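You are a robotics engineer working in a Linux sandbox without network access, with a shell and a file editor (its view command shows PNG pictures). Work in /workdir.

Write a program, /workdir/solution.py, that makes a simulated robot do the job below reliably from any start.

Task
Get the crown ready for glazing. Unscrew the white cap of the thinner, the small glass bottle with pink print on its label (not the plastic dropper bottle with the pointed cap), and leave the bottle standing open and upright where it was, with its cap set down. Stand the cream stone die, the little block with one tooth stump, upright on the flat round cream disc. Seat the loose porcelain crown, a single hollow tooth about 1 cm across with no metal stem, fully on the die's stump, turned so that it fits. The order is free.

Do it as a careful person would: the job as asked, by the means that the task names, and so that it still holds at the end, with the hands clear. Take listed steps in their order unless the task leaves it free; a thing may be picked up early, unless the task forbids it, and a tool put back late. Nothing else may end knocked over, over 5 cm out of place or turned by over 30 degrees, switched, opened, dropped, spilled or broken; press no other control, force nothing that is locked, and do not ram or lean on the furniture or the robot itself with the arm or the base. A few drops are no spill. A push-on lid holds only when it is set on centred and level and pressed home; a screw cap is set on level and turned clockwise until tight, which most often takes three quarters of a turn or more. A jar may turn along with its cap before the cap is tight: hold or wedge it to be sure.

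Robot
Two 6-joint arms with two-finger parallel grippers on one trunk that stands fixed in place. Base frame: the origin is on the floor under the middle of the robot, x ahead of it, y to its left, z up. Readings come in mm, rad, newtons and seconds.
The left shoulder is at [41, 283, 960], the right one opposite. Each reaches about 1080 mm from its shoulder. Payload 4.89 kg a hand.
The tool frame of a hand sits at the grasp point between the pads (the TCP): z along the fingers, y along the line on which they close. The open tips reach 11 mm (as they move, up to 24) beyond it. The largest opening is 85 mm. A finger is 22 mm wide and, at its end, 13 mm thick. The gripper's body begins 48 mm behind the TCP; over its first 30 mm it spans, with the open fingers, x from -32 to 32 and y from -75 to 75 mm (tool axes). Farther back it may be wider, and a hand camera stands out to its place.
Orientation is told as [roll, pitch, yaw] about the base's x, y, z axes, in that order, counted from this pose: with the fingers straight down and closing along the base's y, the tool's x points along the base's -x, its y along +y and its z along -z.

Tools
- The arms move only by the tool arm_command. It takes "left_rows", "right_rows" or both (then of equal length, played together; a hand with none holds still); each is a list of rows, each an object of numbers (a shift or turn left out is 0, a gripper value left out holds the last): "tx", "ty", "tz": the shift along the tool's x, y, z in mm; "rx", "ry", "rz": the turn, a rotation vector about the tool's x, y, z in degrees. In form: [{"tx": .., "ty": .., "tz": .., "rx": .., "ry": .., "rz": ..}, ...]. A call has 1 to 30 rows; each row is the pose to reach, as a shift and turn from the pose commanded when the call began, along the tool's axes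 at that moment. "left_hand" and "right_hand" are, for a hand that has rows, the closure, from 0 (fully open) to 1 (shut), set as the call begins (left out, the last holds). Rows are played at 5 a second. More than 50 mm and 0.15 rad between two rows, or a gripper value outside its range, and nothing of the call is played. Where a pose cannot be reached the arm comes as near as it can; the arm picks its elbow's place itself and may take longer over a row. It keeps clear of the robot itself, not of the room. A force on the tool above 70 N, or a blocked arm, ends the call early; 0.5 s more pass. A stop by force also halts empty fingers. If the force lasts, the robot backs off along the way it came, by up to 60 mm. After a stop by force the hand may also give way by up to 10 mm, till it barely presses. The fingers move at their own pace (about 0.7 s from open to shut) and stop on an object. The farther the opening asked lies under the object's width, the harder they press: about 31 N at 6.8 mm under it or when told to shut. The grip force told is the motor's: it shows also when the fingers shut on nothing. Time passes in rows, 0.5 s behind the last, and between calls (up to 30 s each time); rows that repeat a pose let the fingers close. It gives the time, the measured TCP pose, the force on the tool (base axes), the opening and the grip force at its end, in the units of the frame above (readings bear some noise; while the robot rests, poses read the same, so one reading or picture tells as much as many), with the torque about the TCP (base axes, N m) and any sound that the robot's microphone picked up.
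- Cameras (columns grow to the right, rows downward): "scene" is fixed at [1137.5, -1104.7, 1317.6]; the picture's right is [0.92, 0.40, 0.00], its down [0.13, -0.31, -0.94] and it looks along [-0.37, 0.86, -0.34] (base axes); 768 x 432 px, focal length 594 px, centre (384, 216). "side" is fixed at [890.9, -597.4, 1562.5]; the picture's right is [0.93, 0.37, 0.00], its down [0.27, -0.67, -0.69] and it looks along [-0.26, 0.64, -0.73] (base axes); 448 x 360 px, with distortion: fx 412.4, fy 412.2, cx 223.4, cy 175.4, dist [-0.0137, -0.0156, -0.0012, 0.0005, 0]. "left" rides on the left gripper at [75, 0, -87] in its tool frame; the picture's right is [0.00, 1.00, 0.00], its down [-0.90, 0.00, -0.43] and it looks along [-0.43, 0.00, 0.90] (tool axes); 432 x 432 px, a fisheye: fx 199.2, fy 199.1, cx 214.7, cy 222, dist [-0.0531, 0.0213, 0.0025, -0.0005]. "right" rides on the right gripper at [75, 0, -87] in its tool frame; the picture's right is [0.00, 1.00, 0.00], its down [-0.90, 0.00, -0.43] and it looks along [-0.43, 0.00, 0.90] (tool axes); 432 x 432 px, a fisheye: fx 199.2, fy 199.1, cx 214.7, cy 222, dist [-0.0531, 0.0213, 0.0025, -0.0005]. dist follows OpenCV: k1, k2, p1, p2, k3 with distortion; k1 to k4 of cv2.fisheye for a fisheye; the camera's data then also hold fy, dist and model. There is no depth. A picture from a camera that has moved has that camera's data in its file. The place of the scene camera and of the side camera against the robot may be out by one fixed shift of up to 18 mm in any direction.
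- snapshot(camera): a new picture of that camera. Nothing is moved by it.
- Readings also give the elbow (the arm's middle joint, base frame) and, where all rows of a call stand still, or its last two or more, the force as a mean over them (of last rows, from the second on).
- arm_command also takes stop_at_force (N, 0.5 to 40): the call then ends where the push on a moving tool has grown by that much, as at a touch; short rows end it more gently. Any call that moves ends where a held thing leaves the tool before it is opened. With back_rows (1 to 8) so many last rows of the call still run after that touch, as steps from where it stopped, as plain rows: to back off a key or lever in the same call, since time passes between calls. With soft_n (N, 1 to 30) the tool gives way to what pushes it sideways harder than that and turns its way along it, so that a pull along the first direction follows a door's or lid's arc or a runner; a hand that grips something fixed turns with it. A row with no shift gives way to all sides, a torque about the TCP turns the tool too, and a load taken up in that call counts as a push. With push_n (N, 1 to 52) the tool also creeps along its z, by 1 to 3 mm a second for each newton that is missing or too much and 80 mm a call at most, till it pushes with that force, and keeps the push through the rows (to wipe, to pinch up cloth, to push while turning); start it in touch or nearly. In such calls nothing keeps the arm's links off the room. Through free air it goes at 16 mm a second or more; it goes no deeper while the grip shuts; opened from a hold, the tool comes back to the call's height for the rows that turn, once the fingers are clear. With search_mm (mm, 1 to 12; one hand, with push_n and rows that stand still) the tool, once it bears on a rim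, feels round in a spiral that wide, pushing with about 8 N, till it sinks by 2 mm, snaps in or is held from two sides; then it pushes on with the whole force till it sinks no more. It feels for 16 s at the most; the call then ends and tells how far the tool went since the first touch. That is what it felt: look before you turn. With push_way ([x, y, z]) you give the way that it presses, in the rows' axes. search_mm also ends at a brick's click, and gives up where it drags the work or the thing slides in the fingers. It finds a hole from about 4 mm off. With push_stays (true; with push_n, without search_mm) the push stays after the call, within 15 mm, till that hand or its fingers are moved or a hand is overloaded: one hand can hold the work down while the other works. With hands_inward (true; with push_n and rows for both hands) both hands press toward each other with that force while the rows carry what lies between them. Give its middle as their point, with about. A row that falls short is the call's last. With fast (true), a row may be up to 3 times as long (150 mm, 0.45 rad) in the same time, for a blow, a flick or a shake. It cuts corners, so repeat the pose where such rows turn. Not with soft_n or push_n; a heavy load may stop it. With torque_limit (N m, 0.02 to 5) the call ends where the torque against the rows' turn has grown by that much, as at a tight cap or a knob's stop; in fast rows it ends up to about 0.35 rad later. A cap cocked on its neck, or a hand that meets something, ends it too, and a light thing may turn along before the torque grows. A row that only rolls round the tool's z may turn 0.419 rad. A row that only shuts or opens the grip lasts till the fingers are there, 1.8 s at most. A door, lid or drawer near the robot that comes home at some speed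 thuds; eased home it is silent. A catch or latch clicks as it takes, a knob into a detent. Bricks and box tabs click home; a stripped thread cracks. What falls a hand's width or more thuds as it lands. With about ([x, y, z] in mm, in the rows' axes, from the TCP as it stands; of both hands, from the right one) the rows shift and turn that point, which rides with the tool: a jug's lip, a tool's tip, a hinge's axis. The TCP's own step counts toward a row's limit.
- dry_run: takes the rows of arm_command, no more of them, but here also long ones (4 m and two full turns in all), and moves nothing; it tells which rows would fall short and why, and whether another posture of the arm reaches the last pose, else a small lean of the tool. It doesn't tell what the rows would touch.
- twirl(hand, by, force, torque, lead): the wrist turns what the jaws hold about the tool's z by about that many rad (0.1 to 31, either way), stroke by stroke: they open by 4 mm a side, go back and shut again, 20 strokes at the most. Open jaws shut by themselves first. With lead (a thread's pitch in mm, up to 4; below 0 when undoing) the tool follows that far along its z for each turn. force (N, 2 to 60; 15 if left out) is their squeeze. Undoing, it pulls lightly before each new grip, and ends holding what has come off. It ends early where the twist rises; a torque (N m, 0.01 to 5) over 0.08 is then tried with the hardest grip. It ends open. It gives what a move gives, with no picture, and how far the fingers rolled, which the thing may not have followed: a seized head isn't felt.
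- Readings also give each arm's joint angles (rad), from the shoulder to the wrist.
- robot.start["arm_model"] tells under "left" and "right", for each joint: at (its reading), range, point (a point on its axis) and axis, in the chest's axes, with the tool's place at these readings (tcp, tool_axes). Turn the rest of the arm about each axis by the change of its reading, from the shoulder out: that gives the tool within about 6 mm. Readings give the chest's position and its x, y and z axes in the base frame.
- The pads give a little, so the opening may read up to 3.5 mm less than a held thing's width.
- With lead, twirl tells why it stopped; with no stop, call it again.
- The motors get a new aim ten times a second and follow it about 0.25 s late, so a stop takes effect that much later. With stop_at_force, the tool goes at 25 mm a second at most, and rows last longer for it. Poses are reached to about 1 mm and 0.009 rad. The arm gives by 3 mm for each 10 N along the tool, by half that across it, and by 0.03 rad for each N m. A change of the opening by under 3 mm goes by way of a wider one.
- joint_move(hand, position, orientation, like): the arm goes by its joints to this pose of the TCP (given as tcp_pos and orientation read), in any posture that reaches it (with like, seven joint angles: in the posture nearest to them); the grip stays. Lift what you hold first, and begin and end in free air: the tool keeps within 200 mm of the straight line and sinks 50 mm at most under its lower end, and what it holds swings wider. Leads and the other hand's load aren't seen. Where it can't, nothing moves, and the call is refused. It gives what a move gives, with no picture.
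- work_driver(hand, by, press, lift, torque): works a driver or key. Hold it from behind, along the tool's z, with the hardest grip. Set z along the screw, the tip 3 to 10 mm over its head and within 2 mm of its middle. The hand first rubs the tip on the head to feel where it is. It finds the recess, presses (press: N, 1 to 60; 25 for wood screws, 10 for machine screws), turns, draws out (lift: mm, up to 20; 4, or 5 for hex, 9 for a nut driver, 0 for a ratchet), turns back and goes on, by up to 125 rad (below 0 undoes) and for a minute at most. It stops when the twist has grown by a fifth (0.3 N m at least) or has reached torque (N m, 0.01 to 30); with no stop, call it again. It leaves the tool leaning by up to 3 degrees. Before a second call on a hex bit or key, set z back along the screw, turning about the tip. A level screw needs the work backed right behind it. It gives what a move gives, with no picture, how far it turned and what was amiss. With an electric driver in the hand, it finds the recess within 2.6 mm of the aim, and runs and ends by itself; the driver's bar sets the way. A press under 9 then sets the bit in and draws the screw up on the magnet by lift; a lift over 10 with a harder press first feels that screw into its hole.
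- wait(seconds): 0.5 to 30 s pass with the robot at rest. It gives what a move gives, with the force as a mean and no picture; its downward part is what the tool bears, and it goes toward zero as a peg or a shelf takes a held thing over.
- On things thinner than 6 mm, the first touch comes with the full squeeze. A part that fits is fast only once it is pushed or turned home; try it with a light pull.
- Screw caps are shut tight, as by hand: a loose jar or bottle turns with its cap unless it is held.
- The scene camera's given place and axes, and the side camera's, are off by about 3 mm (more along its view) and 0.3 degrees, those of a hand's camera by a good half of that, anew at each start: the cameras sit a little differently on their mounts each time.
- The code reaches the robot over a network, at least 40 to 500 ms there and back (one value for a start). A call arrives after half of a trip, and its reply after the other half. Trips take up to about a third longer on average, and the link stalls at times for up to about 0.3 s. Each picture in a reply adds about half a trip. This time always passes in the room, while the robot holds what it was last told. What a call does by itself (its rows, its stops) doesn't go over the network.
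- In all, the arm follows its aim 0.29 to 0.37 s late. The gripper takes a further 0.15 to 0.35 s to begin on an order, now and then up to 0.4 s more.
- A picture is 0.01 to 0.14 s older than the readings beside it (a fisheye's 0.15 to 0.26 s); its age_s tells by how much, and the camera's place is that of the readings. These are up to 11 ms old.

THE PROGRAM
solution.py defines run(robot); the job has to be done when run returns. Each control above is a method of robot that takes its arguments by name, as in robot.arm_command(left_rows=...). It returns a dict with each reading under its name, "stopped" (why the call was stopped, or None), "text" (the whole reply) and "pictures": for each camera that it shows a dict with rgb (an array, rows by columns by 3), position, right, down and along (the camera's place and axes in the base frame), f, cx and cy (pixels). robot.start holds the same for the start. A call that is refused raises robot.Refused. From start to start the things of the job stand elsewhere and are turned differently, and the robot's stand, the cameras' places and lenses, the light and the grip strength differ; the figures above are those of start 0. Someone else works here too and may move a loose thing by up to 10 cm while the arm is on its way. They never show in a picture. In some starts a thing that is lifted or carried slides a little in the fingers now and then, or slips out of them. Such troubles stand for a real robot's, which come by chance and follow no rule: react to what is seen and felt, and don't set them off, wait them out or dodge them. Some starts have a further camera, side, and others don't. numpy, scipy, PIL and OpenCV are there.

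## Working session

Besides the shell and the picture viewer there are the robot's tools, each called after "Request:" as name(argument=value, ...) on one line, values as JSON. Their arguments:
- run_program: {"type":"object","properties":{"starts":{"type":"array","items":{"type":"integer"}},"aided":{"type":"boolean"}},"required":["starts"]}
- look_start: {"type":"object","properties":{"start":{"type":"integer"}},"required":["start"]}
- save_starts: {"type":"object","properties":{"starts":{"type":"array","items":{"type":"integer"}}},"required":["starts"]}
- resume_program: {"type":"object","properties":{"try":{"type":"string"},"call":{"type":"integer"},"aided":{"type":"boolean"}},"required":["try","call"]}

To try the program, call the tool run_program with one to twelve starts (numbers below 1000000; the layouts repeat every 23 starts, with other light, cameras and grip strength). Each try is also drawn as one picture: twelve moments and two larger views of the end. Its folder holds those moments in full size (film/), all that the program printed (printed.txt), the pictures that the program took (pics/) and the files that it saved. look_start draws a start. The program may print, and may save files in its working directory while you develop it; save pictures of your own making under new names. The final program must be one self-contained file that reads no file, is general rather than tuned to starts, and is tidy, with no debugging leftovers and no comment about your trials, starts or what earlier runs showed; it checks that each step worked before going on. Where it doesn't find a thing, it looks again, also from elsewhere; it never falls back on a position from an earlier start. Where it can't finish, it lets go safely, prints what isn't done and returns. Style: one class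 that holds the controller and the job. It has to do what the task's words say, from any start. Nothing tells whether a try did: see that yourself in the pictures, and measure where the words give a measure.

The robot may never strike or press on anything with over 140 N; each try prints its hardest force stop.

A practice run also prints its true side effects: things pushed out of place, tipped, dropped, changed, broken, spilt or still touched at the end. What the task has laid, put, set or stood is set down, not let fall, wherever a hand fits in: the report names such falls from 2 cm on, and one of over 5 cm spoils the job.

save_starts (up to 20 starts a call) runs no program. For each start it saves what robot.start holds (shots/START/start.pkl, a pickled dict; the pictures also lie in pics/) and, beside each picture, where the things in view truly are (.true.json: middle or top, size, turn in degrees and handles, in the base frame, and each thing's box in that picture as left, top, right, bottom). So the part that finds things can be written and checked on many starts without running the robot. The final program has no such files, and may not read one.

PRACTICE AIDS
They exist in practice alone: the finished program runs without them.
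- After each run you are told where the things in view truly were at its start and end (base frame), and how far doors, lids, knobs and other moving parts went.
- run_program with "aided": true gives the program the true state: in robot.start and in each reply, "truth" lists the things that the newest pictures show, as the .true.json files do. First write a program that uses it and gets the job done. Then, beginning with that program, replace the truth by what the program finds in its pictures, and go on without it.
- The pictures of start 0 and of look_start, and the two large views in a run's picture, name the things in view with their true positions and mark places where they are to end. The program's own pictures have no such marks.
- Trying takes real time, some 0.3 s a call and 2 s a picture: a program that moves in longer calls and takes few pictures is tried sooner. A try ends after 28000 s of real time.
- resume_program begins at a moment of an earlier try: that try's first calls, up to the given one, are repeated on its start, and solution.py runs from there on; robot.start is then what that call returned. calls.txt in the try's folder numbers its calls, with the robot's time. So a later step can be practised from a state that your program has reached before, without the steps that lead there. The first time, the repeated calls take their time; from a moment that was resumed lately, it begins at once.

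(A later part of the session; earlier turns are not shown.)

```bash
cd /workdir; sed -n 520,755p job.py
```

```text
            for picture in pictures:
                rgb, free = self.from_above(picture, grid, height, "rgb")
                bright, dim = rgb.max(axis=2), rgb.min(axis=2)
                limit = min(2 * np.median(bright[free > 0]), 170)
                bare = (free > 0) & (bright < limit) & (bright - dim < 0.3 * bright + 6)
                heights[bare] = np.minimum(heights[bare], height)
        for kind, place in self.things.items():
            heights[np.linalg.norm(grid - place[:2], axis=-1) < SHAPES[kind]["radius"] + 20] = 0
        self.clutter = np.dstack([grid, np.full_like(heights, 6), heights])[heights > 3]

    # ------------------------------------------------------------------ finding things

    def stations(self):
        """Poses over the bench's edge from which the right hand's camera overlooks the work, from right to left."""
        inland, height = [(30, 150), (-20, 130), (0, 190)][self.surveys % 3]
        span = [along for along in range(0, 1200, 10)
                if self.stretch(self.spot(along, inland)) < 865 and self.spot(along, inland)[1] < 170]
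        poses = []
        for index, along in enumerate(np.linspace(span[-1] + CAMERA[0], span[0] - CAMERA[0], 8 + self.surveys % 2)):
            side = 1 if index < 3 else -1
            poses.append(np.r_[self.spot(along - side * CAMERA[0], inland), self.top + height, self.inland + 90 * side, 0])
        return poses

    def touch_bench(self, pictures):
        """Measure the bench's height with the finger tips, at a free stretch of its wooden edge."""
        here = self.along(self.at["right"])
        grid = self.spot(*np.meshgrid(here + np.arange(-40, 341, 4.0), [-13.0]))
        wood = np.max([self.from_above(dict(picture, wood=self.wood(picture["rgb"])), grid, 0, "wood")[0][0] > 127
                       for picture in pictures[-3:]], axis=0)
        place = grid[0, 10 + np.convolve(wood, np.ones(21), "valid").argmax()]
        self.move("right", self.pose(place, 60, self.at["right"][3], 0), right_hand=1)
        if not self.feel("right", self.pose(place, -50, self.at["right"][3], 0), step=4):
            raise RuntimeError("the bench was not felt where it was seen")
        self.top = self.state["right_tcp_pos"][2] - TIP
        self.move("right", self.raised(self.at["right"], CRUISE), right_hand=1 - NARROW / 85)

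    def survey(self):
        """Overlook the bench and note where the things are that have yet to be handled."""
        stations, pictures = self.stations(), []
        if self.surveys:
            self.travel("right", stations[0])
        for station in stations:
            self.move("right", station)
            pictures.append(self.look())
        if not self.surveys:
            self.touch_bench(pictures)
        self.surveys += 1
        kinds = [kind for kind in ("die", "disc", "cap" if "bottle" in self.done else "bottle", "crown") if kind not in self.done]
        self.things = {kind: place for kind, place in self.things.items() if kind not in kinds}
        for kind in kinds:
            if kind == "crown":
                place, *self.crown_leads = self.blobs(pictures, kind, 3)
            else:
                place = self.recognise(pictures, kind)
            if place is not None:
                self.things[kind] = place
        self.map_clutter(pictures)

    def viewpoints(self, kind, place):
        """Close poses that look down on a thing from all sides: the three best spread first, then spares."""
        tips = 22 if self.held else self.foot[kind] + self.standing(kind) + 9
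        styles = {"crown": [(32, 13)], "die": [(26, 8)], "bottle": [(20, 25)]}.get(kind, [])     # tilt, slant of the view
        styles += [(10, 8), (28, 22), (32, 35), (20, 45), (35, 52)]
        if self.held:
            styles = [(self.at["right"][4], slant) for slant in (8, 0, 16, 30, 42)]
        options = []
        for yaw in range(-135, 196, 15):
            for rank, (tilt, slant) in enumerate(styles):
                pose = np.r_[0.0, 0.0, 0.0, yaw, tilt]
                centres, radii = self.body(pose, self.state["right_grip_width"])
                eye = self.axes(pose) @ CAMERA
                pose[2] = self.top + tips - (centres[:, 2] - radii).min()
                back = (pose[2] + eye[2] - self.top - self.foot[kind] - SHAPES[kind]["level"]) * np.tan(np.radians(slant))
                pose[:2] = place[:2] - back * self.heading(yaw) - eye[:2]
                room = self.room("right", [pose])
                if self.reaches("right", pose) and self.stays_low(pose) and room > 2.6:
                    options.append((pose, 0.2 * rank + (12 - room) / 12))
                    break
        if len(options) < 3:
            return [pose for pose, _ in options]
        best = min(itertools.combinations(options, 3), key=lambda three: (
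            np.linalg.norm(sum(self.heading(pose[3]) for pose, _ in three)) + sum(cost for _, cost in three)
            + (three[2][0][3] - three[0][0][3]) / 150))
        poses = [pose for pose, _ in best]
        if abs(poses[2][3] - self.at["right"][3]) < abs(poses[0][3] - self.at["right"][3]):
            poses.reverse()
        for _ in range(3):
            poses.append(max(options, key=lambda option: min(abs(option[0][3] - pose[3]) for pose in poses) - 40 * option[1])[0])
        return poses

    def inspect(self, kind, guess):
        """Measure a thing from close by; None if it is not at the guess, or does not keep still."""
        sightings, misses = [], 0
        for pose in self.viewpoints(kind, guess):
            if not self.try_travel("right", pose):
                continue
            picture = self.look()
            place, fit, lead = self.match(picture, kind, guess, 14)
            if fit < GOOD_FIT or lead < SURE_LEAD:
                misses += 2 if fit < GOOD_FIT else 1
                if misses >= 4 + len(sightings):
                    break
                continue
            sightings.append((picture, place))
            for three in itertools.combinations(sightings[:-1], 2):
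                found = self.combine(kind, [*three, sightings[-1]], 0.2 if kind in ("die", "crown") else 0.5)
                if found is not None:
                    return found
        return None

    def locate(self, kind):
        """Measure a thing where it was last seen; if it is not there, overlook the bench again."""
        for attempt in range(4):
            for guess in [self.things.get(kind)] + (self.crown_leads if kind == "crown" and attempt else []):
                place = None if guess is None else self.inspect(kind, guess)
                if place is not None:
                    self.things[kind] = place
                    return place
            if attempt < 3:
                self.survey()
        raise RuntimeError(f"the {kind} was not found")

    def glance(self, kind, place):
        """Where one look from here shows the thing near the place, or None."""
        picture = self.look()
        seen, fit, lead = self.match(picture, kind, place, 12)
        if fit < GOOD_FIT or lead < SURE_LEAD:
            return None
        return np.r_[seen[:2] + self.lever(picture, kind, seen) @ self.mount, seen[2]]

    def sight(self, kind):
        """Look for a thing at its last place, from up to three sides. Gives where it shows, or None."""
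        place = self.things.get(kind)
        poses = [] if place is None else self.viewpoints(kind, place)
        poses.sort(key=lambda pose: abs(pose[3] - self.at["right"][3]))
        for _ in itertools.islice((pose for pose in poses if self.try_travel("right", pose)), 3):
            seen = self.glance(kind, place)
            if seen is not None:
                return seen
        return None

    def confirm(self, kind, within=0.0):
        """Check with a look that a thing has stayed where it was. If it has not, a free hand seeks it."""
        if self.held and not self.viewpoints(kind, self.things[kind]):
            return self.things[kind]
        seen = self.sight(kind)
        if seen is None and self.held:
            raise RuntimeError(f"the {kind} is no longer seen where it was")
        if seen is None:
            return self.locate(kind)
        shift = seen - self.things[kind]
        if max(np.linalg.norm(shift[:2]), abs(self.wrap(shift[2]))) > within:
            self.things[kind] = seen
        return self.things[kind]

    def lookout(self, place, aside=-30):
        """A pose at the bench's edge from which the right hand watches this place."""
        return np.r_[self.spot(self.along(place) + aside, 35), self.top + 130, self.inland + 90, 0]

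    def stands(self, kind):
        """Draw back to the bench's edge and see from there whether a thing stands at its place."""
        place = self.things[kind]
        return any(self.try_travel("right", self.lookout(place, aside)) and self.glance(kind, place) is not None
                   for aside in (-30, -130, 70))

    # ------------------------------------------------------------------ handling

    def tips(self, hand="right"):
        """The middle of the finger tips, with its height counted from the bench."""
        place, turn = self.measured(hand)
        return place + TIP * turn[:, 2] - [0, 0, self.top]

    def upright_poses(self, place, height, yaws, tilt, opening, apart_from):
        """The free and reachable poses, among these yaws, with the tips' lower corner at this height, each with its room."""
        poses = [self.pose(place, height + 11 * np.sin(np.radians(tilt)), yaw + whole, tilt)
                 for yaw in self.wrap(np.array(yaws)) for whole in (0, 360)]
        return [(pose, room) for pose in poses if self.reaches("right", pose)
                and (room := self.room("right", [self.raised(pose, by) for by in (0, 15, 30)], opening, apart_from)) > 2]

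    @staticmethod
    def best(options, lack):
        """The option whose first entry, its merit, is greatest."""
        if not options:
            raise RuntimeError(lack)
        return max(options, key=lambda option: option[0])

    def pick(self, kind, pose, opening, width):
        """Grip a thing of this width and lift it. Gives where the finger tips were as they shut."""
        above = self.raised(pose, self.standing(kind) + (4 if kind == "crown" else 0.5))
        self.travel("right", above)
        if opening != NARROW:
            self.grip("right", opening)
        self.settle("right")
        if self.feel("right", pose, step=3):
            raise RuntimeError(f"the fingers met something on their way to the {kind}")
        self.held = kind
        if abs(self.grip("right", 0) - width) > 0.1 * width + 1:
            self.release(opening, above)
            raise RuntimeError(f"the {kind} was not where the fingers shut")
        tips = self.tips()
        self.move("right", self.raised(pose, 20), step=15)
        return tips

    def standing(self, kind):
        return SEATED_TOP if kind == "die" and "crown" in self.done else SHAPES[kind]["height"]

    def release(self, opening, above):
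        self.grip("right", opening)
        self.held = None
        self.move("right", above, step=15)

    def set_down(self):
        """Stand what the right hand holds on a bare stretch of bench, nearby and within easy reach."""
        kind, (_, _, _, yaw, tilt) = self.held, self.at["right"]
        radius, options = SHAPES[kind]["radius"], []
        posts = np.r_[self.clutter[:, :3], [(*place[:2], SHAPES[other]["radius"]) for other, place in self.things.items()]]
        for along, inland in itertools.product(self.along(self.tips()) + np.arange(-120, 121, 30), range(50, 190, 30)):
            place = self.spot(along, inland)
            if (np.linalg.norm(posts[:, :2] - place, axis=1) - posts[:, 2]).min() > radius + 40:
                cost = np.linalg.norm(place - self.tips()[:2]) / 10 + max(self.stretch(place) - 810, 0) / 3
                options += [(5 * room - cost - abs(pose[3] - yaw) / 10, place, pose)
                            for pose, room in self.upright_poses(place, 0, [yaw, self.inland], tilt, 2 * radius + 15, ())]
        _, place, pose = self.best(options, f"there is no free place for the {kind}")
        self.travel("right", self.raised(pose, 16))
        if not self.feel("right", self.raised(pose, -7)):
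            raise RuntimeError(f"the {kind} did not meet the bench")
        self.release(max(NARROW, 2 * radius + 5), self.raised(pose, self.standing(kind) + 8))
        self.things[kind] = np.r_[place, 0.0]

    def check_crown(self):
        """Feel with the shut finger tips whether the crown's top is as high as when it is fully seated."""
        here, top = self.at["right"][3], self.foot["die"] + SEATED_TOP
        options = [(room - tilt / 2 - abs(pose[3] - here) / 30, pose)     # leaning tips meet it with their lower corner
                   for tilt, yaw in itertools.product((0, 10, 20, 30), here + np.arange(-180, 180, 30))
                   for pose, room in self.upright_poses(self.stump() + (9 if tilt else 0) * self.heading(yaw), top, [yaw], tilt, 0, ["die"])]
        _, pose = self.best(options, "the crown cannot be reached")
```

```bash
cd /workdir; cp job.py job_v2.py; cat job.py dev.py > solution.py; python -c "import solution"
```

```text
(no output)
```

Request:
run_program(starts=[104,105,106,107,108,109,110,111,112,113,114,117], aided=true)

```text
start 104: the program ran to its end; ended at 402 s after 208 calls; force stops 0; side effects: none; picture: runs/022_start104/film.png
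truly, at the start (base frame, mm): thinner bottle middle [813.0, -63.0, 792.0], turned -45.0 degrees; stone die middle [610.0, 189.0, 773.0], turned -49.0 degrees; flat firing disc middle [747.0, -104.0, 764.0], turned 27.0 degrees; lower lamp arm middle [530.0, 513.0, 1046.0], turned to -0.0 degrees (shut 0.0, open 25.0); lamp head middle [660.0, 151.0, 1257.0], turned to -0.0 degrees (shut 0.0, open 35.0); syringe cap middle [601.0, 268.0, 767.0], turned 137.0 degrees; shade tab middle [599.0, 347.0, 767.0], turned 6.0 degrees; shade tab middle [608.0, 349.0, 767.0], turned 6.0 degrees; shade tab middle [617.0, 351.0, 767.0], turned 6.0 degrees; glaze syringe middle [638.0, 233.0, 767.0], turned 137.0 degrees; shade tab middle [627.0, 349.0, 767.0], turned 6.0 degrees; ceramic-tipped tweezers leaf middle [652.0, 246.0, 767.0], turned to 4.5 degrees (shut 0.0, open 4.0); ceramic-tipped tweezers middle [658.0, 245.0, 761.0], turned -45.0 degrees; shade tab middle [645.0, 353.0, 767.0], turned 6.0 degrees; shade tab middle [655.0, 352.0, 767.0], turned 6.0 degrees; shade guide middle [671.0, 332.0, 766.0], turned 6.0 degrees
truly, at the end (base frame, mm): thinner bottle middle [813.0, -63.0, 792.0], turned -46.0 degrees; stone die middle [750.0, -100.0, 781.0], turned -71.0 degrees; flat firing disc middle [748.0, -104.0, 764.0], turned 26.0 degrees; porcelain crown middle [751.0, -91.0, 791.0], turned -71.0 degrees; lid middle [741.0, -10.0, 767.0], turned 13.0 degrees; lower lamp arm middle [530.0, 513.0, 1046.0], turned to -0.0 degrees (shut 0.0, open 25.0); shade tab middle [830.0, 38.0, 762.0], turned 33.0 degrees; shade tab middle [840.0, 55.0, 762.0], turned 55.0 degrees; blue spatula middle [918.0, -50.0, 762.0], turned 132.0 degrees; shade tab middle [748.0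, 116.0, 762.0], turned 46.0 degrees; paper tissue middle [945.0, 38.0, 768.0]; lamp swivel middle [553.0, 520.0, 813.0], turned to -0.0 degrees (shut 0.0, open 100.0); blue spatula middle [964.0, 38.0, 771.0], turned 71.0 degrees; syringe plunger middle [695.0, 179.0, 767.0], slid to -0.0 (shut 0.0, open 45.0); paper tissue middle [974.0, 45.0, 769.0]; glass slab middle [969.0, 53.0, 763.0], turned -52.0 degrees
truly, parts that move: lower lamp arm turns from 0 (shut) to 25 (open) degrees: -0 at the start, -0 to -0 on the way, -0 at the end; lamp head turns from 0 (shut) to 35 (open) degrees: -0 at the start, -0 to -0 on the way, -0 at the end; ceramic-tipped tweezers leaf turns from 0 (shut) to 4 (open) degrees: 4.5 at the start, 4.5 to 4.5 on the way, 4.5 at the end; lamp swivel turns from 0 (shut) to 100 (open) degrees: -0 at the start, -0 to -0 on the way, -0 at the end; powder jar lid turns from 0 (shut) to 170 (open) degrees: 128 at the start, 128 to 128 on the way, 128 at the end; tweezers slide lock slides from 0 (shut) to 80 (open) mm: 0 at the start, 0 to 0 on the way, 0 at the end; locking tweezers leaf turns from 0 (shut) to 4 (open) degrees: 4.5 at the start, 4.5 to 4.5 on the way, 4.5 at the end; syringe plunger slides from 0 (shut) to 45 (open) mm: -0 at the start, -0 to -0 on the way, -0 at the end

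start 105: the program ran to its end; ended at 424 s after 199 calls; force stops 0; side effects: none; picture: runs/022_start105/film.png
truly, at the start (base frame, mm): thinner bottle middle [813.0, -63.0, 792.0], turned -45.0 degrees; stone die middle [795.0, -125.0, 773.0], turned -77.0 degrees; flat firing disc middle [948.0, -339.0, 764.0], turned 58.0 degrees; porcelain crown middle [665.0, 71.0, 765.0], turned -45.0 degrees; lamp head middle [660.0, 151.0, 1257.0], turned to -0.0 degrees (shut 0.0, open 35.0); glaze syringe middle [638.0, 233.0, 767.0], turned 137.0 degrees; syringe plunger middle [695.0, 179.0, 767.0], slid to -0.0 (shut 0.0, open 45.0); ceramic-tipped tweezers leaf middle [652.0, 246.0, 767.0], turned to 4.5 degrees (shut 0.0, open 4.0); ceramic-tipped tweezers middle [658.0, 245.0, 761.0], turned -45.0 degrees; shade tab middle [748.0, 116.0, 762.0], turned 46.0 degrees; thin glaze brush middle [757.0, 212.0, 762.0], turned -47.0 degrees; shade guide middle [671.0, 332.0, 766.0], turned 6.0 degrees; mixing paper middle [802.0, 262.0, 780.0]; upper lamp arm middle [584.0, 369.0, 1281.0], turned to -0.0 degrees (shut 0.0, open 45.0); lid middle [813.0, -63.0, 820.0], turned -45.0 degrees; stain brush middle [852.0, 185.0, 783.0], turned 31.0 degrees
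truly, at the end (base frame, mm): thinner bottle middle [815.0, -63.0, 792.0], turned -45.0 degrees; stone die middle [948.0, -339.0, 781.0], turned -94.0 degrees; flat firing disc middle [948.0, -339.0, 764.0], turned 58.0 degrees; lid middle [760.0, -30.0, 767.0], turned 14.0 degrees; shade tab middle [830.0, 38.0, 762.0], turned 33.0 degrees; lower lamp arm middle [530.0, 513.0, 1046.0], turned to -0.0 degrees (shut 0.0, open 25.0); shade tab middle [840.0, 55.0, 762.0], turned 55.0 degrees; blue spatula middle [918.0, -50.0, 762.0], turned 132.0 degrees; shade tab middle [748.0, 116.0, 762.0], turned 46.0 degrees; paper tissue middle [945.0, 38.0, 768.0]; blue spatula middle [964.0, 38.0, 771.0], turned 71.0 degrees; lamp swivel middle [553.0, 520.0, 813.0], turned to -0.0 degrees (shut 0.0, open 100.0); syringe plunger middle [695.0, 179.0, 767.0], slid to -0.0 (shut 0.0, open 45.0); porcelain crown middle [952.0, -331.0, 791.0], turned -94.0 degrees; paper tissue middle [974.0, 45.0, 769.0]; glass slab middle [969.0, 53.0, 763.0], turned -52.0 degrees
truly, parts that move: lamp head turns from 0 (shut) to 35 (open) degrees: -0 at the start, -0 to -0 on the way, -0 at the end; syringe plunger slides from 0 (shut) to 45 (open) mm: -0 at the start, -0 to -0 on the way, -0 at the end; ceramic-tipped tweezers leaf turns from 0 (shut) to 4 (open) degrees: 4.5 at the start, 4.5 to 4.5 on the way, 4.5 at the end; upper lamp arm turns from 0 (shut) to 45 (open) degrees: -0 at the start, -0 to -0 on the way, -0 at the end; lower lamp arm turns from 0 (shut) to 25 (open) degrees: -0 at the start, -0 to -0 on the way, -0 at the end; lamp swivel turns from 0 (shut) to 100 (open) degrees: -0 at the start, -0 to -0 on the way, -0 at the end; powder jar lid turns from 0 (shut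) to 170 (open) degrees: 128 at the start, 128 to 128 on the way, 128 at the end; locking tweezers leaf turns from 0 (shut) to 4 (open) degrees: 4.5 at the start, 4.5 to 4.5 on the way, 4.5 at the end

start 106: the program ran to its end; ended at 375 s after 195 calls; force stops 0; side effects: none; picture: runs/022_start106/film.png
truly, at the start (base frame, mm): thinner bottle middle [849.0, -28.0, 792.0], turned -45.0 degrees; stone die middle [635.0, -6.0, 773.0], turned -32.0 degrees; flat firing disc middle [730.0, -106.0, 764.0], turned -14.0 degrees; lamp head middle [695.0, 186.0, 1257.0], turned to -0.0 degrees (shut 0.0, open 35.0); lamp button middle [712.0, 147.0, 1302.0], slid to -0.0 (shut 0.0, open 3.0); lower lamp arm middle [565.0, 549.0, 1046.0], turned to -0.0 degrees (shut 0.0, open 25.0); syringe cap middle [636.0, 303.0, 767.0], turned 137.0 degrees; glaze syringe middle [673.0, 268.0, 767.0], turned 137.0 degrees; ceramic-tipped tweezers leaf middle [688.0, 281.0, 767.0], turned to 4.5 degrees (shut 0.0, open 4.0); ceramic-tipped tweezers middle [693.0, 281.0, 761.0], turned -45.0 degrees; syringe plunger middle [730.0, 214.0, 767.0], slid to -0.0 (shut 0.0, open 45.0); shade tab middle [634.0, 382.0, 767.0], turned 6.0 degrees; porcelain crown middle [700.0, 106.0, 765.0], turned -45.0 degrees; shade tab middle [643.0, 384.0, 767.0], turned 6.0 degrees; shade tab middle [652.0, 386.0, 767.0], turned 6.0 degrees; shade tab middle [662.0, 385.0, 767.0], turned 6.0 degrees
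truly, at the end (base frame, mm): thinner bottle middle [850.0, -27.0, 792.0], turned -44.0 degrees; stone die middle [729.0, -105.0, 781.0], turned -54.0 degrees; flat firing disc middle [730.0, -107.0, 764.0], turned -14.0 degrees; porcelain crown middle [727.0, -96.0, 791.0], turned -54.0 degrees; lid middle [751.0, 5.0, 767.0], turned -14.0 degrees; shade tab middle [866.0, 74.0, 762.0], turned 33.0 degrees; shade tab middle [876.0, 91.0, 762.0], turned 55.0 degrees; blue spatula middle [954.0, -15.0, 762.0], turned 132.0 degrees; shade tab middle [784.0, 152.0, 762.0], turned 46.0 degrees; lower lamp arm middle [565.0, 549.0, 1046.0], turned to -0.0 degrees (shut 0.0, open 25.0); paper tissue middle [981.0, 74.0, 768.0]; blue spatula middle [999.0, 73.0, 771.0], turned 71.0 degrees; syringe plunger middle [730.0, 214.0, 767.0], slid to -0.0 (shut 0.0, open 45.0); paper tissue middle [1009.0, 80.0, 769.0]; glass slab middle [1004.0, 88.0, 763.0], turned -52.0 degrees; stain brush middle [887.0, 220.0, 783.0], turned 31.0 degrees
truly, parts that move: lamp head turns from 0 (shut) to 35 (open) degrees: -0 at the start, -0 to -0 on the way, -0 at the end; lamp button slides from 0 (shut) to 3 (open) mm: -0 at the start, -0 to -0 on the way, -0 at the end; lower lamp arm turns from 0 (shut) to 25 (open) degrees: -0 at the start, -0 to -0 on the way, -0 at the end; ceramic-tipped tweezers leaf turns from 0 (shut) to 4 (open) degrees: 4.5 at the start, 4.5 to 4.5 on the way, 4.5 at the end; syringe plunger slides from 0 (shut) to 45 (open) mm: -0 at the start, -0 to -0 on the way, -0 at the end; lamp swivel turns from 0 (shut) to 100 (open) degrees: -0 at the start, -0 to -0 on the way, -0 at the end; locking tweezers leaf turns from 0 (shut) to 4 (open) degrees: 4.5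 at the start, 4.5 to 4.5 on the way, 4.5 at the end; powder jar lid turns from 0 (shut) to 170 (open) degrees: 128 at the start, 128 to 128 on the way, 128 at the end

start 107: the program ran to its end; ended at 381 s after 202 calls; force stops 0; side effects: none; picture: runs/022_start107/film.png
truly, at the start (base frame, mm): thinner bottle middle [813.0, -64.0, 792.0], turned -45.0 degrees; stone die middle [703.0, -48.0, 773.0], turned -31.0 degrees; flat firing disc middle [867.0, -270.0, 764.0], turned -47.0 degrees; lamp head middle [660.0, 151.0, 1257.0], turned to -0.0 degrees (shut 0.0, open 35.0); glaze syringe middle [638.0, 233.0, 767.0], turned 137.0 degrees; syringe cap middle [601.0, 268.0, 767.0], turned 137.0 degrees; ceramic-tipped tweezers leaf middle [652.0, 246.0, 767.0], turned to 4.5 degrees (shut 0.0, open 4.0); porcelain crown middle [665.0, 71.0, 765.0], turned -45.0 degrees; ceramic-tipped tweezers middle [658.0, 245.0, 761.0], turned -45.0 degrees; syringe plunger middle [695.0, 179.0, 767.0], slid to -0.0 (shut 0.0, open 45.0); lid middle [813.0, -64.0, 820.0], turned -45.0 degrees; shade tab middle [599.0, 346.0, 767.0], turned 5.0 degrees; shade tab middle [749.0, 116.0, 762.0], turned 46.0 degrees; shade tab middle [608.0, 348.0, 767.0], turned 5.0 degrees; lower lamp arm middle [530.0, 513.0, 1046.0], turned to -0.0 degrees (shut 0.0, open 25.0); shade guide middle [671.0, 332.0, 766.0], turned 5.0 degrees
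truly, at the end (base frame, mm): thinner bottle middle [814.0, -63.0, 792.0], turned -44.0 degrees; stone die middle [866.0, -269.0, 781.0], turned -34.0 degrees; flat firing disc middle [867.0, -270.0, 764.0], turned -47.0 degrees; lid middle [741.0, -52.0, 767.0], turned 13.0 degrees; porcelain crown middle [861.0, -261.0, 791.0], turned -34.0 degrees; lower lamp arm middle [530.0, 513.0, 1046.0], turned to -0.0 degrees (shut 0.0, open 25.0); shade tab middle [830.0, 38.0, 762.0], turned 33.0 degrees; shade tab middle [840.0, 55.0, 762.0], turned 55.0 degrees; blue spatula middle [918.0, -51.0, 762.0], turned 132.0 degrees; shade tab middle [749.0, 116.0, 762.0], turned 46.0 degrees; paper tissue middle [945.0, 38.0, 768.0]; blue spatula middle [964.0, 37.0, 771.0], turned 71.0 degrees; lamp swivel middle [553.0, 519.0, 813.0], turned to -0.0 degrees (shut 0.0, open 100.0); syringe plunger middle [695.0, 179.0, 767.0], slid to -0.0 (shut 0.0, open 45.0); paper tissue middle [974.0, 44.0, 769.0]; glass slab middle [969.0, 52.0, 763.0], turned -52.0 degrees
truly, parts that move: lamp head turns from 0 (shut) to 35 (open) degrees: -0 at the start, -0 to -0 on the way, -0 at the end; ceramic-tipped tweezers leaf turns from 0 (shut) to 4 (open) degrees: 4.5 at the start, 4.5 to 4.5 on the way, 4.5 at the end; syringe plunger slides from 0 (shut) to 45 (open) mm: -0 at the start, -0 to -0 on the way, -0 at the end; lower lamp arm turns from 0 (shut) to 25 (open) degrees: -0 at the start, -0 to -0 on the way, -0 at the end; lamp swivel turns from 0 (shut) to 100 (open) degrees: -0 at the start, -0 to -0 on the way, -0 at the end; powder jar lid turns from 0 (shut) to 170 (open) degrees: 128 at the start, 128 to 128 on the way, 128 at the end; locking tweezers leaf turns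 from 0 (shut) to 4 (open) degrees: 4.5 at the start, 4.5 to 4.5 on the way, 4.5 at the end; tweezers slide lock slides from 0 (shut) to 80 (open) mm: 0 at the start, 0 to 0 on the way, 0 at the end

start 108: the program ran to its end; ended at 434 s after 209 calls; force stops 0; side effects: none; picture: runs/022_start108/film.png
truly, at the start (base frame, mm): thinner bottle middle [884.0, -64.0, 792.0], turned -45.0 degrees; stone die middle [717.0, -2.0, 773.0], turned 45.0 degrees; flat firing disc middle [916.0, -178.0, 764.0], turned 30.0 degrees; lamp head middle [730.0, 151.0, 1257.0], turned to -0.0 degrees (shut 0.0, open 35.0); glaze syringe middle [709.0, 233.0, 767.0], turned 137.0 degrees; porcelain crown middle [735.0, 71.0, 765.0], turned -45.0 degrees; ceramic-tipped tweezers leaf middle [723.0, 246.0, 767.0], turned to 4.5 degrees (shut 0.0, open 4.0); ceramic-tipped tweezers middle [729.0, 245.0, 761.0], turned -45.0 degrees; syringe plunger middle [766.0, 179.0, 767.0], slid to -0.0 (shut 0.0, open 45.0); shade tab middle [819.0, 116.0, 762.0], turned 46.0 degrees; shade guide middle [742.0, 332.0, 766.0], turned 5.0 degrees; thin glaze brush middle [827.0, 212.0, 762.0], turned -47.0 degrees; lower lamp arm middle [601.0, 513.0, 1046.0], turned to -0.0 degrees (shut 0.0, open 25.0); mixing paper middle [873.0, 262.0, 780.0]; lid middle [884.0, -64.0, 820.0], turned -45.0 degrees; shade tab middle [901.0, 38.0, 762.0], turned 33.0 degrees
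truly, at the end (base frame, mm): thinner bottle middle [885.0, -65.0, 792.0], turned -44.0 degrees; stone die middle [914.0, -178.0, 781.0], turned 26.0 degrees; flat firing disc middle [916.0, -178.0, 764.0], turned 30.0 degrees; lid middle [788.0, -74.0, 767.0], turned 0.0 degrees; porcelain crown middle [905.0, -178.0, 791.0], turned 26.0 degrees; shade tab middle [901.0, 38.0, 762.0], turned 33.0 degrees; shade tab middle [911.0, 55.0, 762.0], turned 55.0 degrees; blue spatula middle [989.0, -51.0, 762.0], turned 132.0 degrees; shade tab middle [819.0, 116.0, 762.0], turned 46.0 degrees; lower lamp arm middle [601.0, 513.0, 1046.0], turned to -0.0 degrees (shut 0.0, open 25.0); paper tissue middle [1016.0, 38.0, 768.0]; blue spatula middle [1035.0, 37.0, 771.0], turned 71.0 degrees; syringe plunger middle [766.0, 179.0, 767.0], slid to -0.0 (shut 0.0, open 45.0); paper tissue middle [1045.0, 44.0, 769.0]; glass slab middle [1039.0, 52.0, 763.0], turned -52.0 degrees; stain brush middle [923.0, 185.0, 783.0], turned 31.0 degrees
truly, parts that move: lamp head turns from 0 (shut) to 35 (open) degrees: -0 at the start, -0 to -0 on the way, -0 at the end; ceramic-tipped tweezers leaf turns from 0 (shut) to 4 (open) degrees: 4.5 at the start, 4.5 to 4.5 on the way, 4.5 at the end; syringe plunger slides from 0 (shut) to 45 (open) mm: -0 at the start, -0 to -0 on the way, -0 at the end; lower lamp arm turns from 0 (shut) to 25 (open) degrees: -0 at the start, -0 to -0 on the way, -0 at the end; lamp swivel turns from 0 (shut) to 100 (open) degrees: -0 at the start, -0 to -0 on the way, -0 at the end; locking tweezers leaf turns from 0 (shut) to 4 (open) degrees: 4.5 at the start, 4.5 to 4.5 on the way, 4.5 at the end; powder jar lid turns from 0 (shut) to 170 (open)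 degrees: 128 at the start, 128 to 128 on the way, 128 at the end; tweezers slide lock slides from 0 (shut) to 80 (open) mm: 0 at the start, 0 to 0 on the way, 0 at the end

start 109: the program ran to its end; ended at 396 s after 198 calls; force stops 0; side effects: none; picture: runs/022_start109/film.png
truly, at the start (base frame, mm): thinner bottle middle [849.0, -28.0, 792.0], turned -45.0 degrees; stone die middle [569.0, 159.0, 773.0], turned 84.0 degrees; flat firing disc middle [912.0, -156.0, 764.0], turned 154.0 degrees; lower lamp arm middle [565.0, 548.0, 1046.0], turned to -0.0 degrees (shut 0.0, open 25.0); syringe cap middle [636.0, 303.0, 767.0], turned 137.0 degrees; glaze syringe middle [673.0, 268.0, 767.0], turned 137.0 degrees; lamp head middle [695.0, 186.0, 1257.0], turned to -0.0 degrees (shut 0.0, open 35.0); ceramic-tipped tweezers leaf middle [688.0, 281.0, 767.0], turned to 4.5 degrees (shut 0.0, open 4.0); upper lamp arm middle [620.0, 404.0, 1281.0], turned to -0.0 degrees (shut 0.0, open 45.0); ceramic-tipped tweezers middle [694.0, 280.0, 761.0], turned -45.0 degrees; shade guide middle [706.0, 367.0, 766.0], turned 5.0 degrees; syringe plunger middle [730.0, 214.0, 767.0], slid to -0.0 (shut 0.0, open 45.0); porcelain crown middle [700.0, 106.0, 765.0], turned -45.0 degrees; lamp swivel middle [589.0, 555.0, 813.0], turned to -0.0 degrees (shut 0.0, open 100.0); lamp button middle [712.0, 146.0, 1302.0], slid to -0.0 (shut 0.0, open 3.0); thin glaze brush middle [792.0, 247.0, 762.0], turned -47.0 degrees
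truly, at the end (base frame, mm): thinner bottle middle [848.0, -29.0, 792.0], turned -44.0 degrees; stone die middle [915.0, -155.0, 781.0], turned 106.0 degrees; flat firing disc middle [912.0, -156.0, 764.0], turned 154.0 degrees; lid middle [755.0, -38.0, 767.0], turned -17.0 degrees; porcelain crown middle [914.0, -165.0, 791.0], turned 107.0 degrees; shade tab middle [866.0, 73.0, 762.0], turned 33.0 degrees; shade tab middle [876.0, 90.0, 762.0], turned 55.0 degrees; blue spatula middle [954.0, -15.0, 762.0], turned 132.0 degrees; shade tab middle [784.0, 152.0, 762.0], turned 46.0 degrees; lower lamp arm middle [565.0, 548.0, 1046.0], turned to -0.0 degrees (shut 0.0, open 25.0); paper tissue middle [981.0, 73.0, 768.0]; blue spatula middle [999.0, 73.0, 771.0], turned 71.0 degrees; syringe plunger middle [730.0, 214.0, 767.0], slid to -0.0 (shut 0.0, open 45.0); paper tissue middle [1009.0, 79.0, 769.0]; glass slab middle [1004.0, 88.0, 763.0], turned -52.0 degrees; stain brush middle [887.0, 220.0, 783.0], turned 31.0 degrees
truly, parts that move: lower lamp arm turns from 0 (shut) to 25 (open) degrees: -0 at the start, -0 to -0 on the way, -0 at the end; lamp head turns from 0 (shut) to 35 (open) degrees: -0 at the start, -0 to -0 on the way, -0 at the end; ceramic-tipped tweezers leaf turns from 0 (shut) to 4 (open) degrees: 4.5 at the start, 4.5 to 4.5 on the way, 4.5 at the end; upper lamp arm turns from 0 (shut) to 45 (open) degrees: -0 at the start, -0 to -0 on the way, -0 at the end; syringe plunger slides from 0 (shut) to 45 (open) mm: -0 at the start, -0 to -0 on the way, -0 at the end; lamp swivel turns from 0 (shut) to 100 (open) degrees: -0 at the start, -0 to -0 on the way, -0 at the end; lamp button slides from 0 (shut) to 3 (open) mm: -0 at the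 start, -0 to -0 on the way, -0 at the end; locking tweezers leaf turns from 0 (shut) to 4 (open) degrees: 4.5 at the start, 4.5 to 4.5 on the way, 4.5 at the end

start 110: the program ran to its end; ended at 390 s after 197 calls; force stops 0; side effects: none; picture: runs/022_start110/film.png
truly, at the start (base frame, mm): thinner bottle middle [778.0, -28.0, 792.0], turned -45.0 degrees; stone die middle [661.0, -66.0, 773.0], turned -127.0 degrees; flat firing disc middle [812.0, -198.0, 764.0], turned -80.0 degrees; lamp head middle [624.0, 186.0, 1257.0], turned to -0.0 degrees (shut 0.0, open 35.0); syringe cap middle [566.0, 303.0, 767.0], turned 137.0 degrees; glaze syringe middle [603.0, 268.0, 767.0], turned 137.0 degrees; porcelain crown middle [629.0, 106.0, 765.0], turned -45.0 degrees; ceramic-tipped tweezers leaf middle [617.0, 281.0, 767.0], turned to 4.5 degrees (shut 0.0, open 4.0); ceramic-tipped tweezers middle [623.0, 280.0, 761.0], turned -45.0 degrees; syringe plunger middle [660.0, 214.0, 767.0], slid to -0.0 (shut 0.0, open 45.0); shade tab middle [713.0, 152.0, 762.0], turned 46.0 degrees; shade guide middle [636.0, 367.0, 766.0], turned 5.0 degrees; lower lamp arm middle [495.0, 548.0, 1046.0], turned to -0.0 degrees (shut 0.0, open 25.0); lid middle [778.0, -28.0, 820.0], turned -45.0 degrees; thin glaze brush middle [721.0, 247.0, 762.0], turned -47.0 degrees; mixing paper middle [767.0, 297.0, 780.0]
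truly, at the end (base frame, mm): thinner bottle middle [778.0, -28.0, 792.0], turned -45.0 degrees; stone die middle [813.0, -196.0, 781.0], turned -134.0 degrees; flat firing disc middle [812.0, -198.0, 764.0], turned -80.0 degrees; lid middle [702.0, -19.0, 767.0], turned 15.0 degrees; porcelain crown middle [821.0, -192.0, 791.0], turned -134.0 degrees; lower lamp arm middle [495.0, 548.0, 1046.0], turned to -0.0 degrees (shut 0.0, open 25.0); shade tab middle [795.0, 73.0, 762.0], turned 33.0 degrees; shade tab middle [805.0, 90.0, 762.0], turned 55.0 degrees; blue spatula middle [883.0, -15.0, 762.0], turned 132.0 degrees; shade tab middle [713.0, 152.0, 762.0], turned 46.0 degrees; lamp swivel middle [518.0, 555.0, 813.0], turned to -0.0 degrees (shut 0.0, open 100.0); paper tissue middle [910.0, 73.0, 768.0]; blue spatula middle [928.0, 73.0, 771.0], turned 71.0 degrees; syringe plunger middle [660.0, 214.0, 767.0], slid to -0.0 (shut 0.0, open 45.0); paper tissue middle [939.0, 79.0, 769.0]; glass slab middle [933.0, 88.0, 763.0], turned -52.0 degrees
truly, parts that move: lamp head turns from 0 (shut) to 35 (open) degrees: -0 at the start, -0 to -0 on the way, -0 at the end; ceramic-tipped tweezers leaf turns from 0 (shut) to 4 (open) degrees: 4.5 at the start, 4.5 to 4.5 on the way, 4.5 at the end; syringe plunger slides from 0 (shut) to 45 (open) mm: -0 at the start, -0 to -0 on the way, -0 at the end; lower lamp arm turns from 0 (shut) to 25 (open) degrees: -0 at the start, -0 to -0 on the way, -0 at the end; lamp swivel turns from 0 (shut) to 100 (open) degrees: -0 at the start, -0 to -0 on the way, -0 at the end; locking tweezers leaf turns from 0 (shut) to 4 (open) degrees: 4.5 at the start, 4.5 to 4.5 on the way, 4.5 at the end; powder jar lid turns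 from 0 (shut) to 170 (open) degrees: 128 at the start, 128 to 128 on the way, 128 at the end; tweezers slide lock slides from 0 (shut) to 80 (open) mm: 0 at the start, 0 to 0 on the way, 0 at the end

start 111: the program ran to its end; ended at 353 s after 194 calls; force stops 0; side effects: none; picture: runs/022_start111/film.png
truly, at the start (base frame, mm): thinner bottle middle [849.0, -28.0, 792.0], turned -45.0 degrees; stone die middle [666.0, -56.0, 773.0], turned 68.0 degrees; flat firing disc middle [775.0, -55.0, 764.0], turned 42.0 degrees; lamp head middle [695.0, 186.0, 1257.0], turned to -0.0 degrees (shut 0.0, open 35.0); glaze syringe middle [673.0, 268.0, 767.0], turned 137.0 degrees; ceramic-tipped tweezers leaf middle [688.0, 281.0, 767.0], turned to 4.5 degrees (shut 0.0, open 4.0); lamp button middle [712.0, 146.0, 1302.0], slid to -0.0 (shut 0.0, open 3.0); ceramic-tipped tweezers middle [694.0, 280.0, 761.0], turned -45.0 degrees; syringe plunger middle [730.0, 214.0, 767.0], slid to -0.0 (shut 0.0, open 45.0); porcelain crown middle [700.0, 106.0, 765.0], turned -45.0 degrees; lower lamp arm middle [565.0, 548.0, 1046.0], turned to -0.0 degrees (shut 0.0, open 25.0); shade guide middle [706.0, 367.0, 766.0], turned 5.0 degrees; shade tab middle [784.0, 152.0, 762.0], turned 46.0 degrees; thin glaze brush middle [792.0, 247.0, 762.0], turned -47.0 degrees; mixing paper middle [837.0, 297.0, 780.0]; paper note middle [865.0, 292.0, 779.0]
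truly, at the end (base frame, mm): thinner bottle middle [849.0, -27.0, 792.0], turned -44.0 degrees; stone die middle [776.0, -57.0, 781.0], turned 86.0 degrees; flat firing disc middle [775.0, -55.0, 764.0], turned 41.0 degrees; porcelain crown middle [772.0, -65.0, 791.0], turned 84.0 degrees; lid middle [817.0, -141.0, 767.0], turned -13.0 degrees; shade tab middle [866.0, 73.0, 762.0], turned 33.0 degrees; shade tab middle [876.0, 90.0, 762.0], turned 55.0 degrees; blue spatula middle [954.0, -15.0, 762.0], turned 132.0 degrees; shade tab middle [784.0, 152.0, 762.0], turned 46.0 degrees; lower lamp arm middle [565.0, 548.0, 1046.0], turned to -0.0 degrees (shut 0.0, open 25.0); paper tissue middle [981.0, 73.0, 768.0]; blue spatula middle [999.0, 73.0, 771.0], turned 71.0 degrees; syringe plunger middle [730.0, 214.0, 767.0], slid to -0.0 (shut 0.0, open 45.0); paper tissue middle [1009.0, 79.0, 769.0]; glass slab middle [1004.0, 88.0, 763.0], turned -52.0 degrees; stain brush middle [887.0, 220.0, 783.0], turned 31.0 degrees
truly, parts that move: lamp head turns from 0 (shut) to 35 (open) degrees: -0 at the start, -0 to -0 on the way, -0 at the end; ceramic-tipped tweezers leaf turns from 0 (shut) to 4 (open) degrees: 4.5 at the start, 4.5 to 4.5 on the way, 4.5 at the end; lamp button slides from 0 (shut) to 3 (open) mm: -0 at the start, -0 to -0 on the way, -0 at the end; syringe plunger slides from 0 (shut) to 45 (open) mm: -0 at the start, -0 to -0 on the way, -0 at the end; lower lamp arm turns from 0 (shut) to 25 (open) degrees: -0 at the start, -0 to -0 on the way, -0 at the end; lamp swivel turns from 0 (shut) to 100 (open) degrees: -0 at the start, -0 to -0 on the way, -0 at the end; locking tweezers leaf turns from 0 (shut) to 4 (open) degrees: 4.5 at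 the start, 4.5 to 4.5 on the way, 4.5 at the end; powder jar lid turns from 0 (shut) to 170 (open) degrees: 128 at the start, 128 to 128 on the way, 128 at the end

start 112: the program ran to its end; ended at 416 s after 239 calls; force stops 0; side effects: none; picture: runs/022_start112/film.png
truly, at the start (base frame, mm): thinner bottle middle [884.0, 7.0, 792.0], turned -45.0 degrees; stone die middle [643.0, 121.0, 773.0], turned -49.0 degrees; flat firing disc middle [759.0, -11.0, 764.0], turned 93.0 degrees; lamp head middle [730.0, 221.0, 1257.0], turned to -0.0 degrees (shut 0.0, open 35.0); lamp button middle [747.0, 182.0, 1302.0], slid to -0.0 (shut 0.0, open 3.0); upper lamp arm middle [655.0, 439.0, 1281.0], turned to -0.0 degrees (shut 0.0, open 45.0); lower lamp arm middle [601.0, 584.0, 1046.0], turned to -0.0 degrees (shut 0.0, open 25.0); glaze syringe middle [709.0, 303.0, 767.0], turned 137.0 degrees; ceramic-tipped tweezers leaf middle [723.0, 316.0, 767.0], turned to 4.5 degrees (shut 0.0, open 4.0); porcelain crown middle [735.0, 141.0, 765.0], turned -45.0 degrees; ceramic-tipped tweezers middle [729.0, 316.0, 761.0], turned -45.0 degrees; syringe plunger middle [766.0, 249.0, 767.0], slid to -0.0 (shut 0.0, open 45.0); shade guide middle [742.0, 402.0, 766.0], turned 5.0 degrees; shade tab middle [819.0, 187.0, 762.0], turned 46.0 degrees; thin glaze brush middle [827.0, 283.0, 762.0], turned -47.0 degrees
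truly, at the end (base frame, mm): thinner bottle middle [883.0, 6.0, 792.0], turned -44.0 degrees; stone die middle [761.0, -10.0, 781.0], turned -74.0 degrees; flat firing disc middle [760.0, -11.0, 764.0], turned 93.0 degrees; porcelain crown middle [762.0, -1.0, 791.0], turned -75.0 degrees; lid middle [828.0, -90.0, 767.0], turned -33.0 degrees; shade tab middle [901.0, 109.0, 762.0], turned 33.0 degrees; shade tab middle [911.0, 126.0, 762.0], turned 55.0 degrees; blue spatula middle [989.0, 20.0, 762.0], turned 132.0 degrees; shade tab middle [819.0, 187.0, 762.0], turned 46.0 degrees; paper tissue middle [1016.0, 109.0, 768.0]; blue spatula middle [1035.0, 108.0, 771.0], turned 71.0 degrees; syringe plunger middle [766.0, 249.0, 767.0], slid to -0.0 (shut 0.0, open 45.0); lower lamp arm middle [601.0, 584.0, 1046.0], turned to -0.0 degrees (shut 0.0, open 25.0); paper tissue middle [1045.0, 115.0, 769.0]; glass slab middle [1039.0, 123.0, 763.0], turned -52.0 degrees; stain brush middle [923.0, 255.0, 783.0], turned 31.0 degrees
truly, parts that move: lamp head turns from 0 (shut) to 35 (open) degrees: -0 at the start, -0 to -0 on the way, -0 at the end; lamp button slides from 0 (shut) to 3 (open) mm: -0 at the start, -0 to -0 on the way, -0 at the end; upper lamp arm turns from 0 (shut) to 45 (open) degrees: -0 at the start, -0 to -0 on the way, -0 at the end; lower lamp arm turns from 0 (shut) to 25 (open) degrees: -0 at the start, -0 to -0 on the way, -0 at the end; ceramic-tipped tweezers leaf turns from 0 (shut) to 4 (open) degrees: 4.5 at the start, 4.5 to 4.5 on the way, 4.5 at the end; syringe plunger slides from 0 (shut) to 45 (open) mm: -0 at the start, -0 to -0 on the way, -0 at the end; lamp swivel turns from 0 (shut) to 100 (open) degrees: -0 at the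 start, -0 to -0 on the way, -0 at the end; locking tweezers leaf turns from 0 (shut) to 4 (open) degrees: 4.5 at the start, 4.5 to 4.5 on the way, 4.5 at the end

start 113: the program ran to its end; ended at 426 s after 210 calls; force stops 0; side effects: none; picture: runs/022_start113/film.png
truly, at the start (base frame, mm): thinner bottle middle [884.0, -64.0, 792.0], turned -45.0 degrees; stone die middle [745.0, 17.0, 773.0], turned 69.0 degrees; flat firing disc middle [844.0, -238.0, 764.0], turned 88.0 degrees; syringe cap middle [672.0, 268.0, 767.0], turned 137.0 degrees; lamp head middle [730.0, 151.0, 1257.0], turned to -0.0 degrees (shut 0.0, open 35.0); glaze syringe middle [709.0, 233.0, 767.0], turned 137.0 degrees; ceramic-tipped tweezers leaf middle [723.0, 246.0, 767.0], turned to 4.5 degrees (shut 0.0, open 4.0); lower lamp arm middle [601.0, 513.0, 1046.0], turned to -0.0 degrees (shut 0.0, open 25.0); ceramic-tipped tweezers middle [729.0, 245.0, 761.0], turned -45.0 degrees; syringe plunger middle [766.0, 179.0, 767.0], slid to -0.0 (shut 0.0, open 45.0); porcelain crown middle [735.0, 71.0, 765.0], turned -45.0 degrees; shade guide middle [742.0, 332.0, 766.0], turned 5.0 degrees; shade tab middle [819.0, 116.0, 762.0], turned 46.0 degrees; thin glaze brush middle [827.0, 212.0, 762.0], turned -47.0 degrees; lamp swivel middle [624.0, 519.0, 813.0], turned to -0.0 degrees (shut 0.0, open 100.0); mixing paper middle [873.0, 262.0, 780.0]
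truly, at the end (base frame, mm): thinner bottle middle [884.0, -64.0, 792.0], turned -44.0 degrees; stone die middle [843.0, -241.0, 781.0], turned 86.0 degrees; flat firing disc middle [844.0, -239.0, 764.0], turned 88.0 degrees; lid middle [811.0, -134.0, 767.0], turned -44.0 degrees; porcelain crown middle [839.0, -249.0, 791.0], turned 85.0 degrees; shade tab middle [901.0, 38.0, 762.0], turned 33.0 degrees; shade tab middle [911.0, 55.0, 762.0], turned 55.0 degrees; blue spatula middle [989.0, -51.0, 762.0], turned 132.0 degrees; shade tab middle [819.0, 116.0, 762.0], turned 46.0 degrees; lower lamp arm middle [601.0, 513.0, 1046.0], turned to -0.0 degrees (shut 0.0, open 25.0); paper tissue middle [1016.0, 38.0, 768.0]; blue spatula middle [1035.0, 37.0, 771.0], turned 71.0 degrees; syringe plunger middle [766.0, 179.0, 767.0], slid to -0.0 (shut 0.0, open 45.0); paper tissue middle [1045.0, 44.0, 769.0]; glass slab middle [1039.0, 52.0, 763.0], turned -52.0 degrees; stain brush middle [923.0, 185.0, 783.0], turned 31.0 degrees
truly, parts that move: lamp head turns from 0 (shut) to 35 (open) degrees: -0 at the start, -0 to -0 on the way, -0 at the end; ceramic-tipped tweezers leaf turns from 0 (shut) to 4 (open) degrees: 4.5 at the start, 4.5 to 4.5 on the way, 4.5 at the end; lower lamp arm turns from 0 (shut) to 25 (open) degrees: -0 at the start, -0 to -0 on the way, -0 at the end; syringe plunger slides from 0 (shut) to 45 (open) mm: -0 at the start, -0 to -0 on the way, -0 at the end; lamp swivel turns from 0 (shut) to 100 (open) degrees: -0 at the start, -0 to -0 on the way, -0 at the end; locking tweezers leaf turns from 0 (shut) to 4 (open) degrees: 4.5 at the start, 4.5 to 4.5 on the way, 4.5 at the end; powder jar lid turns from 0 (shut) to 170 (open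) degrees: 128 at the start, 128 to 128 on the way, 128 at the end; tweezers slide lock slides from 0 (shut) to 80 (open) mm: 0 at the start, 0 to 0 on the way, 0 at the end

start 114: the program ran to its end; ended at 493 s after 228 calls; force stops 0; side effects: none; picture: runs/022_start114/film.png
truly, at the start (base frame, mm): thinner bottle middle [849.0, 42.0, 792.0], turned -45.0 degrees; stone die middle [584.0, 282.0, 773.0], turned 141.0 degrees; flat firing disc middle [875.0, -182.0, 764.0], turned -60.0 degrees; lamp head middle [695.0, 257.0, 1257.0], turned to -0.0 degrees (shut 0.0, open 35.0); lower lamp arm middle [565.0, 619.0, 1046.0], turned to -0.0 degrees (shut 0.0, open 25.0); syringe cap middle [636.0, 374.0, 767.0], turned 137.0 degrees; glaze syringe middle [673.0, 339.0, 767.0], turned 137.0 degrees; ceramic-tipped tweezers leaf middle [688.0, 352.0, 767.0], turned to 4.5 degrees (shut 0.0, open 4.0); ceramic-tipped tweezers middle [694.0, 351.0, 761.0], turned -45.0 degrees; shade guide middle [706.0, 438.0, 766.0], turned 5.0 degrees; syringe plunger middle [730.0, 285.0, 767.0], slid to -0.0 (shut 0.0, open 45.0); lamp swivel middle [589.0, 626.0, 813.0], turned to -0.0 degrees (shut 0.0, open 100.0); porcelain crown middle [700.0, 177.0, 765.0], turned -45.0 degrees; thin glaze brush middle [792.0, 318.0, 762.0], turned -47.0 degrees; mixing paper middle [837.0, 368.0, 780.0]; shade tab middle [784.0, 222.0, 762.0], turned 46.0 degrees
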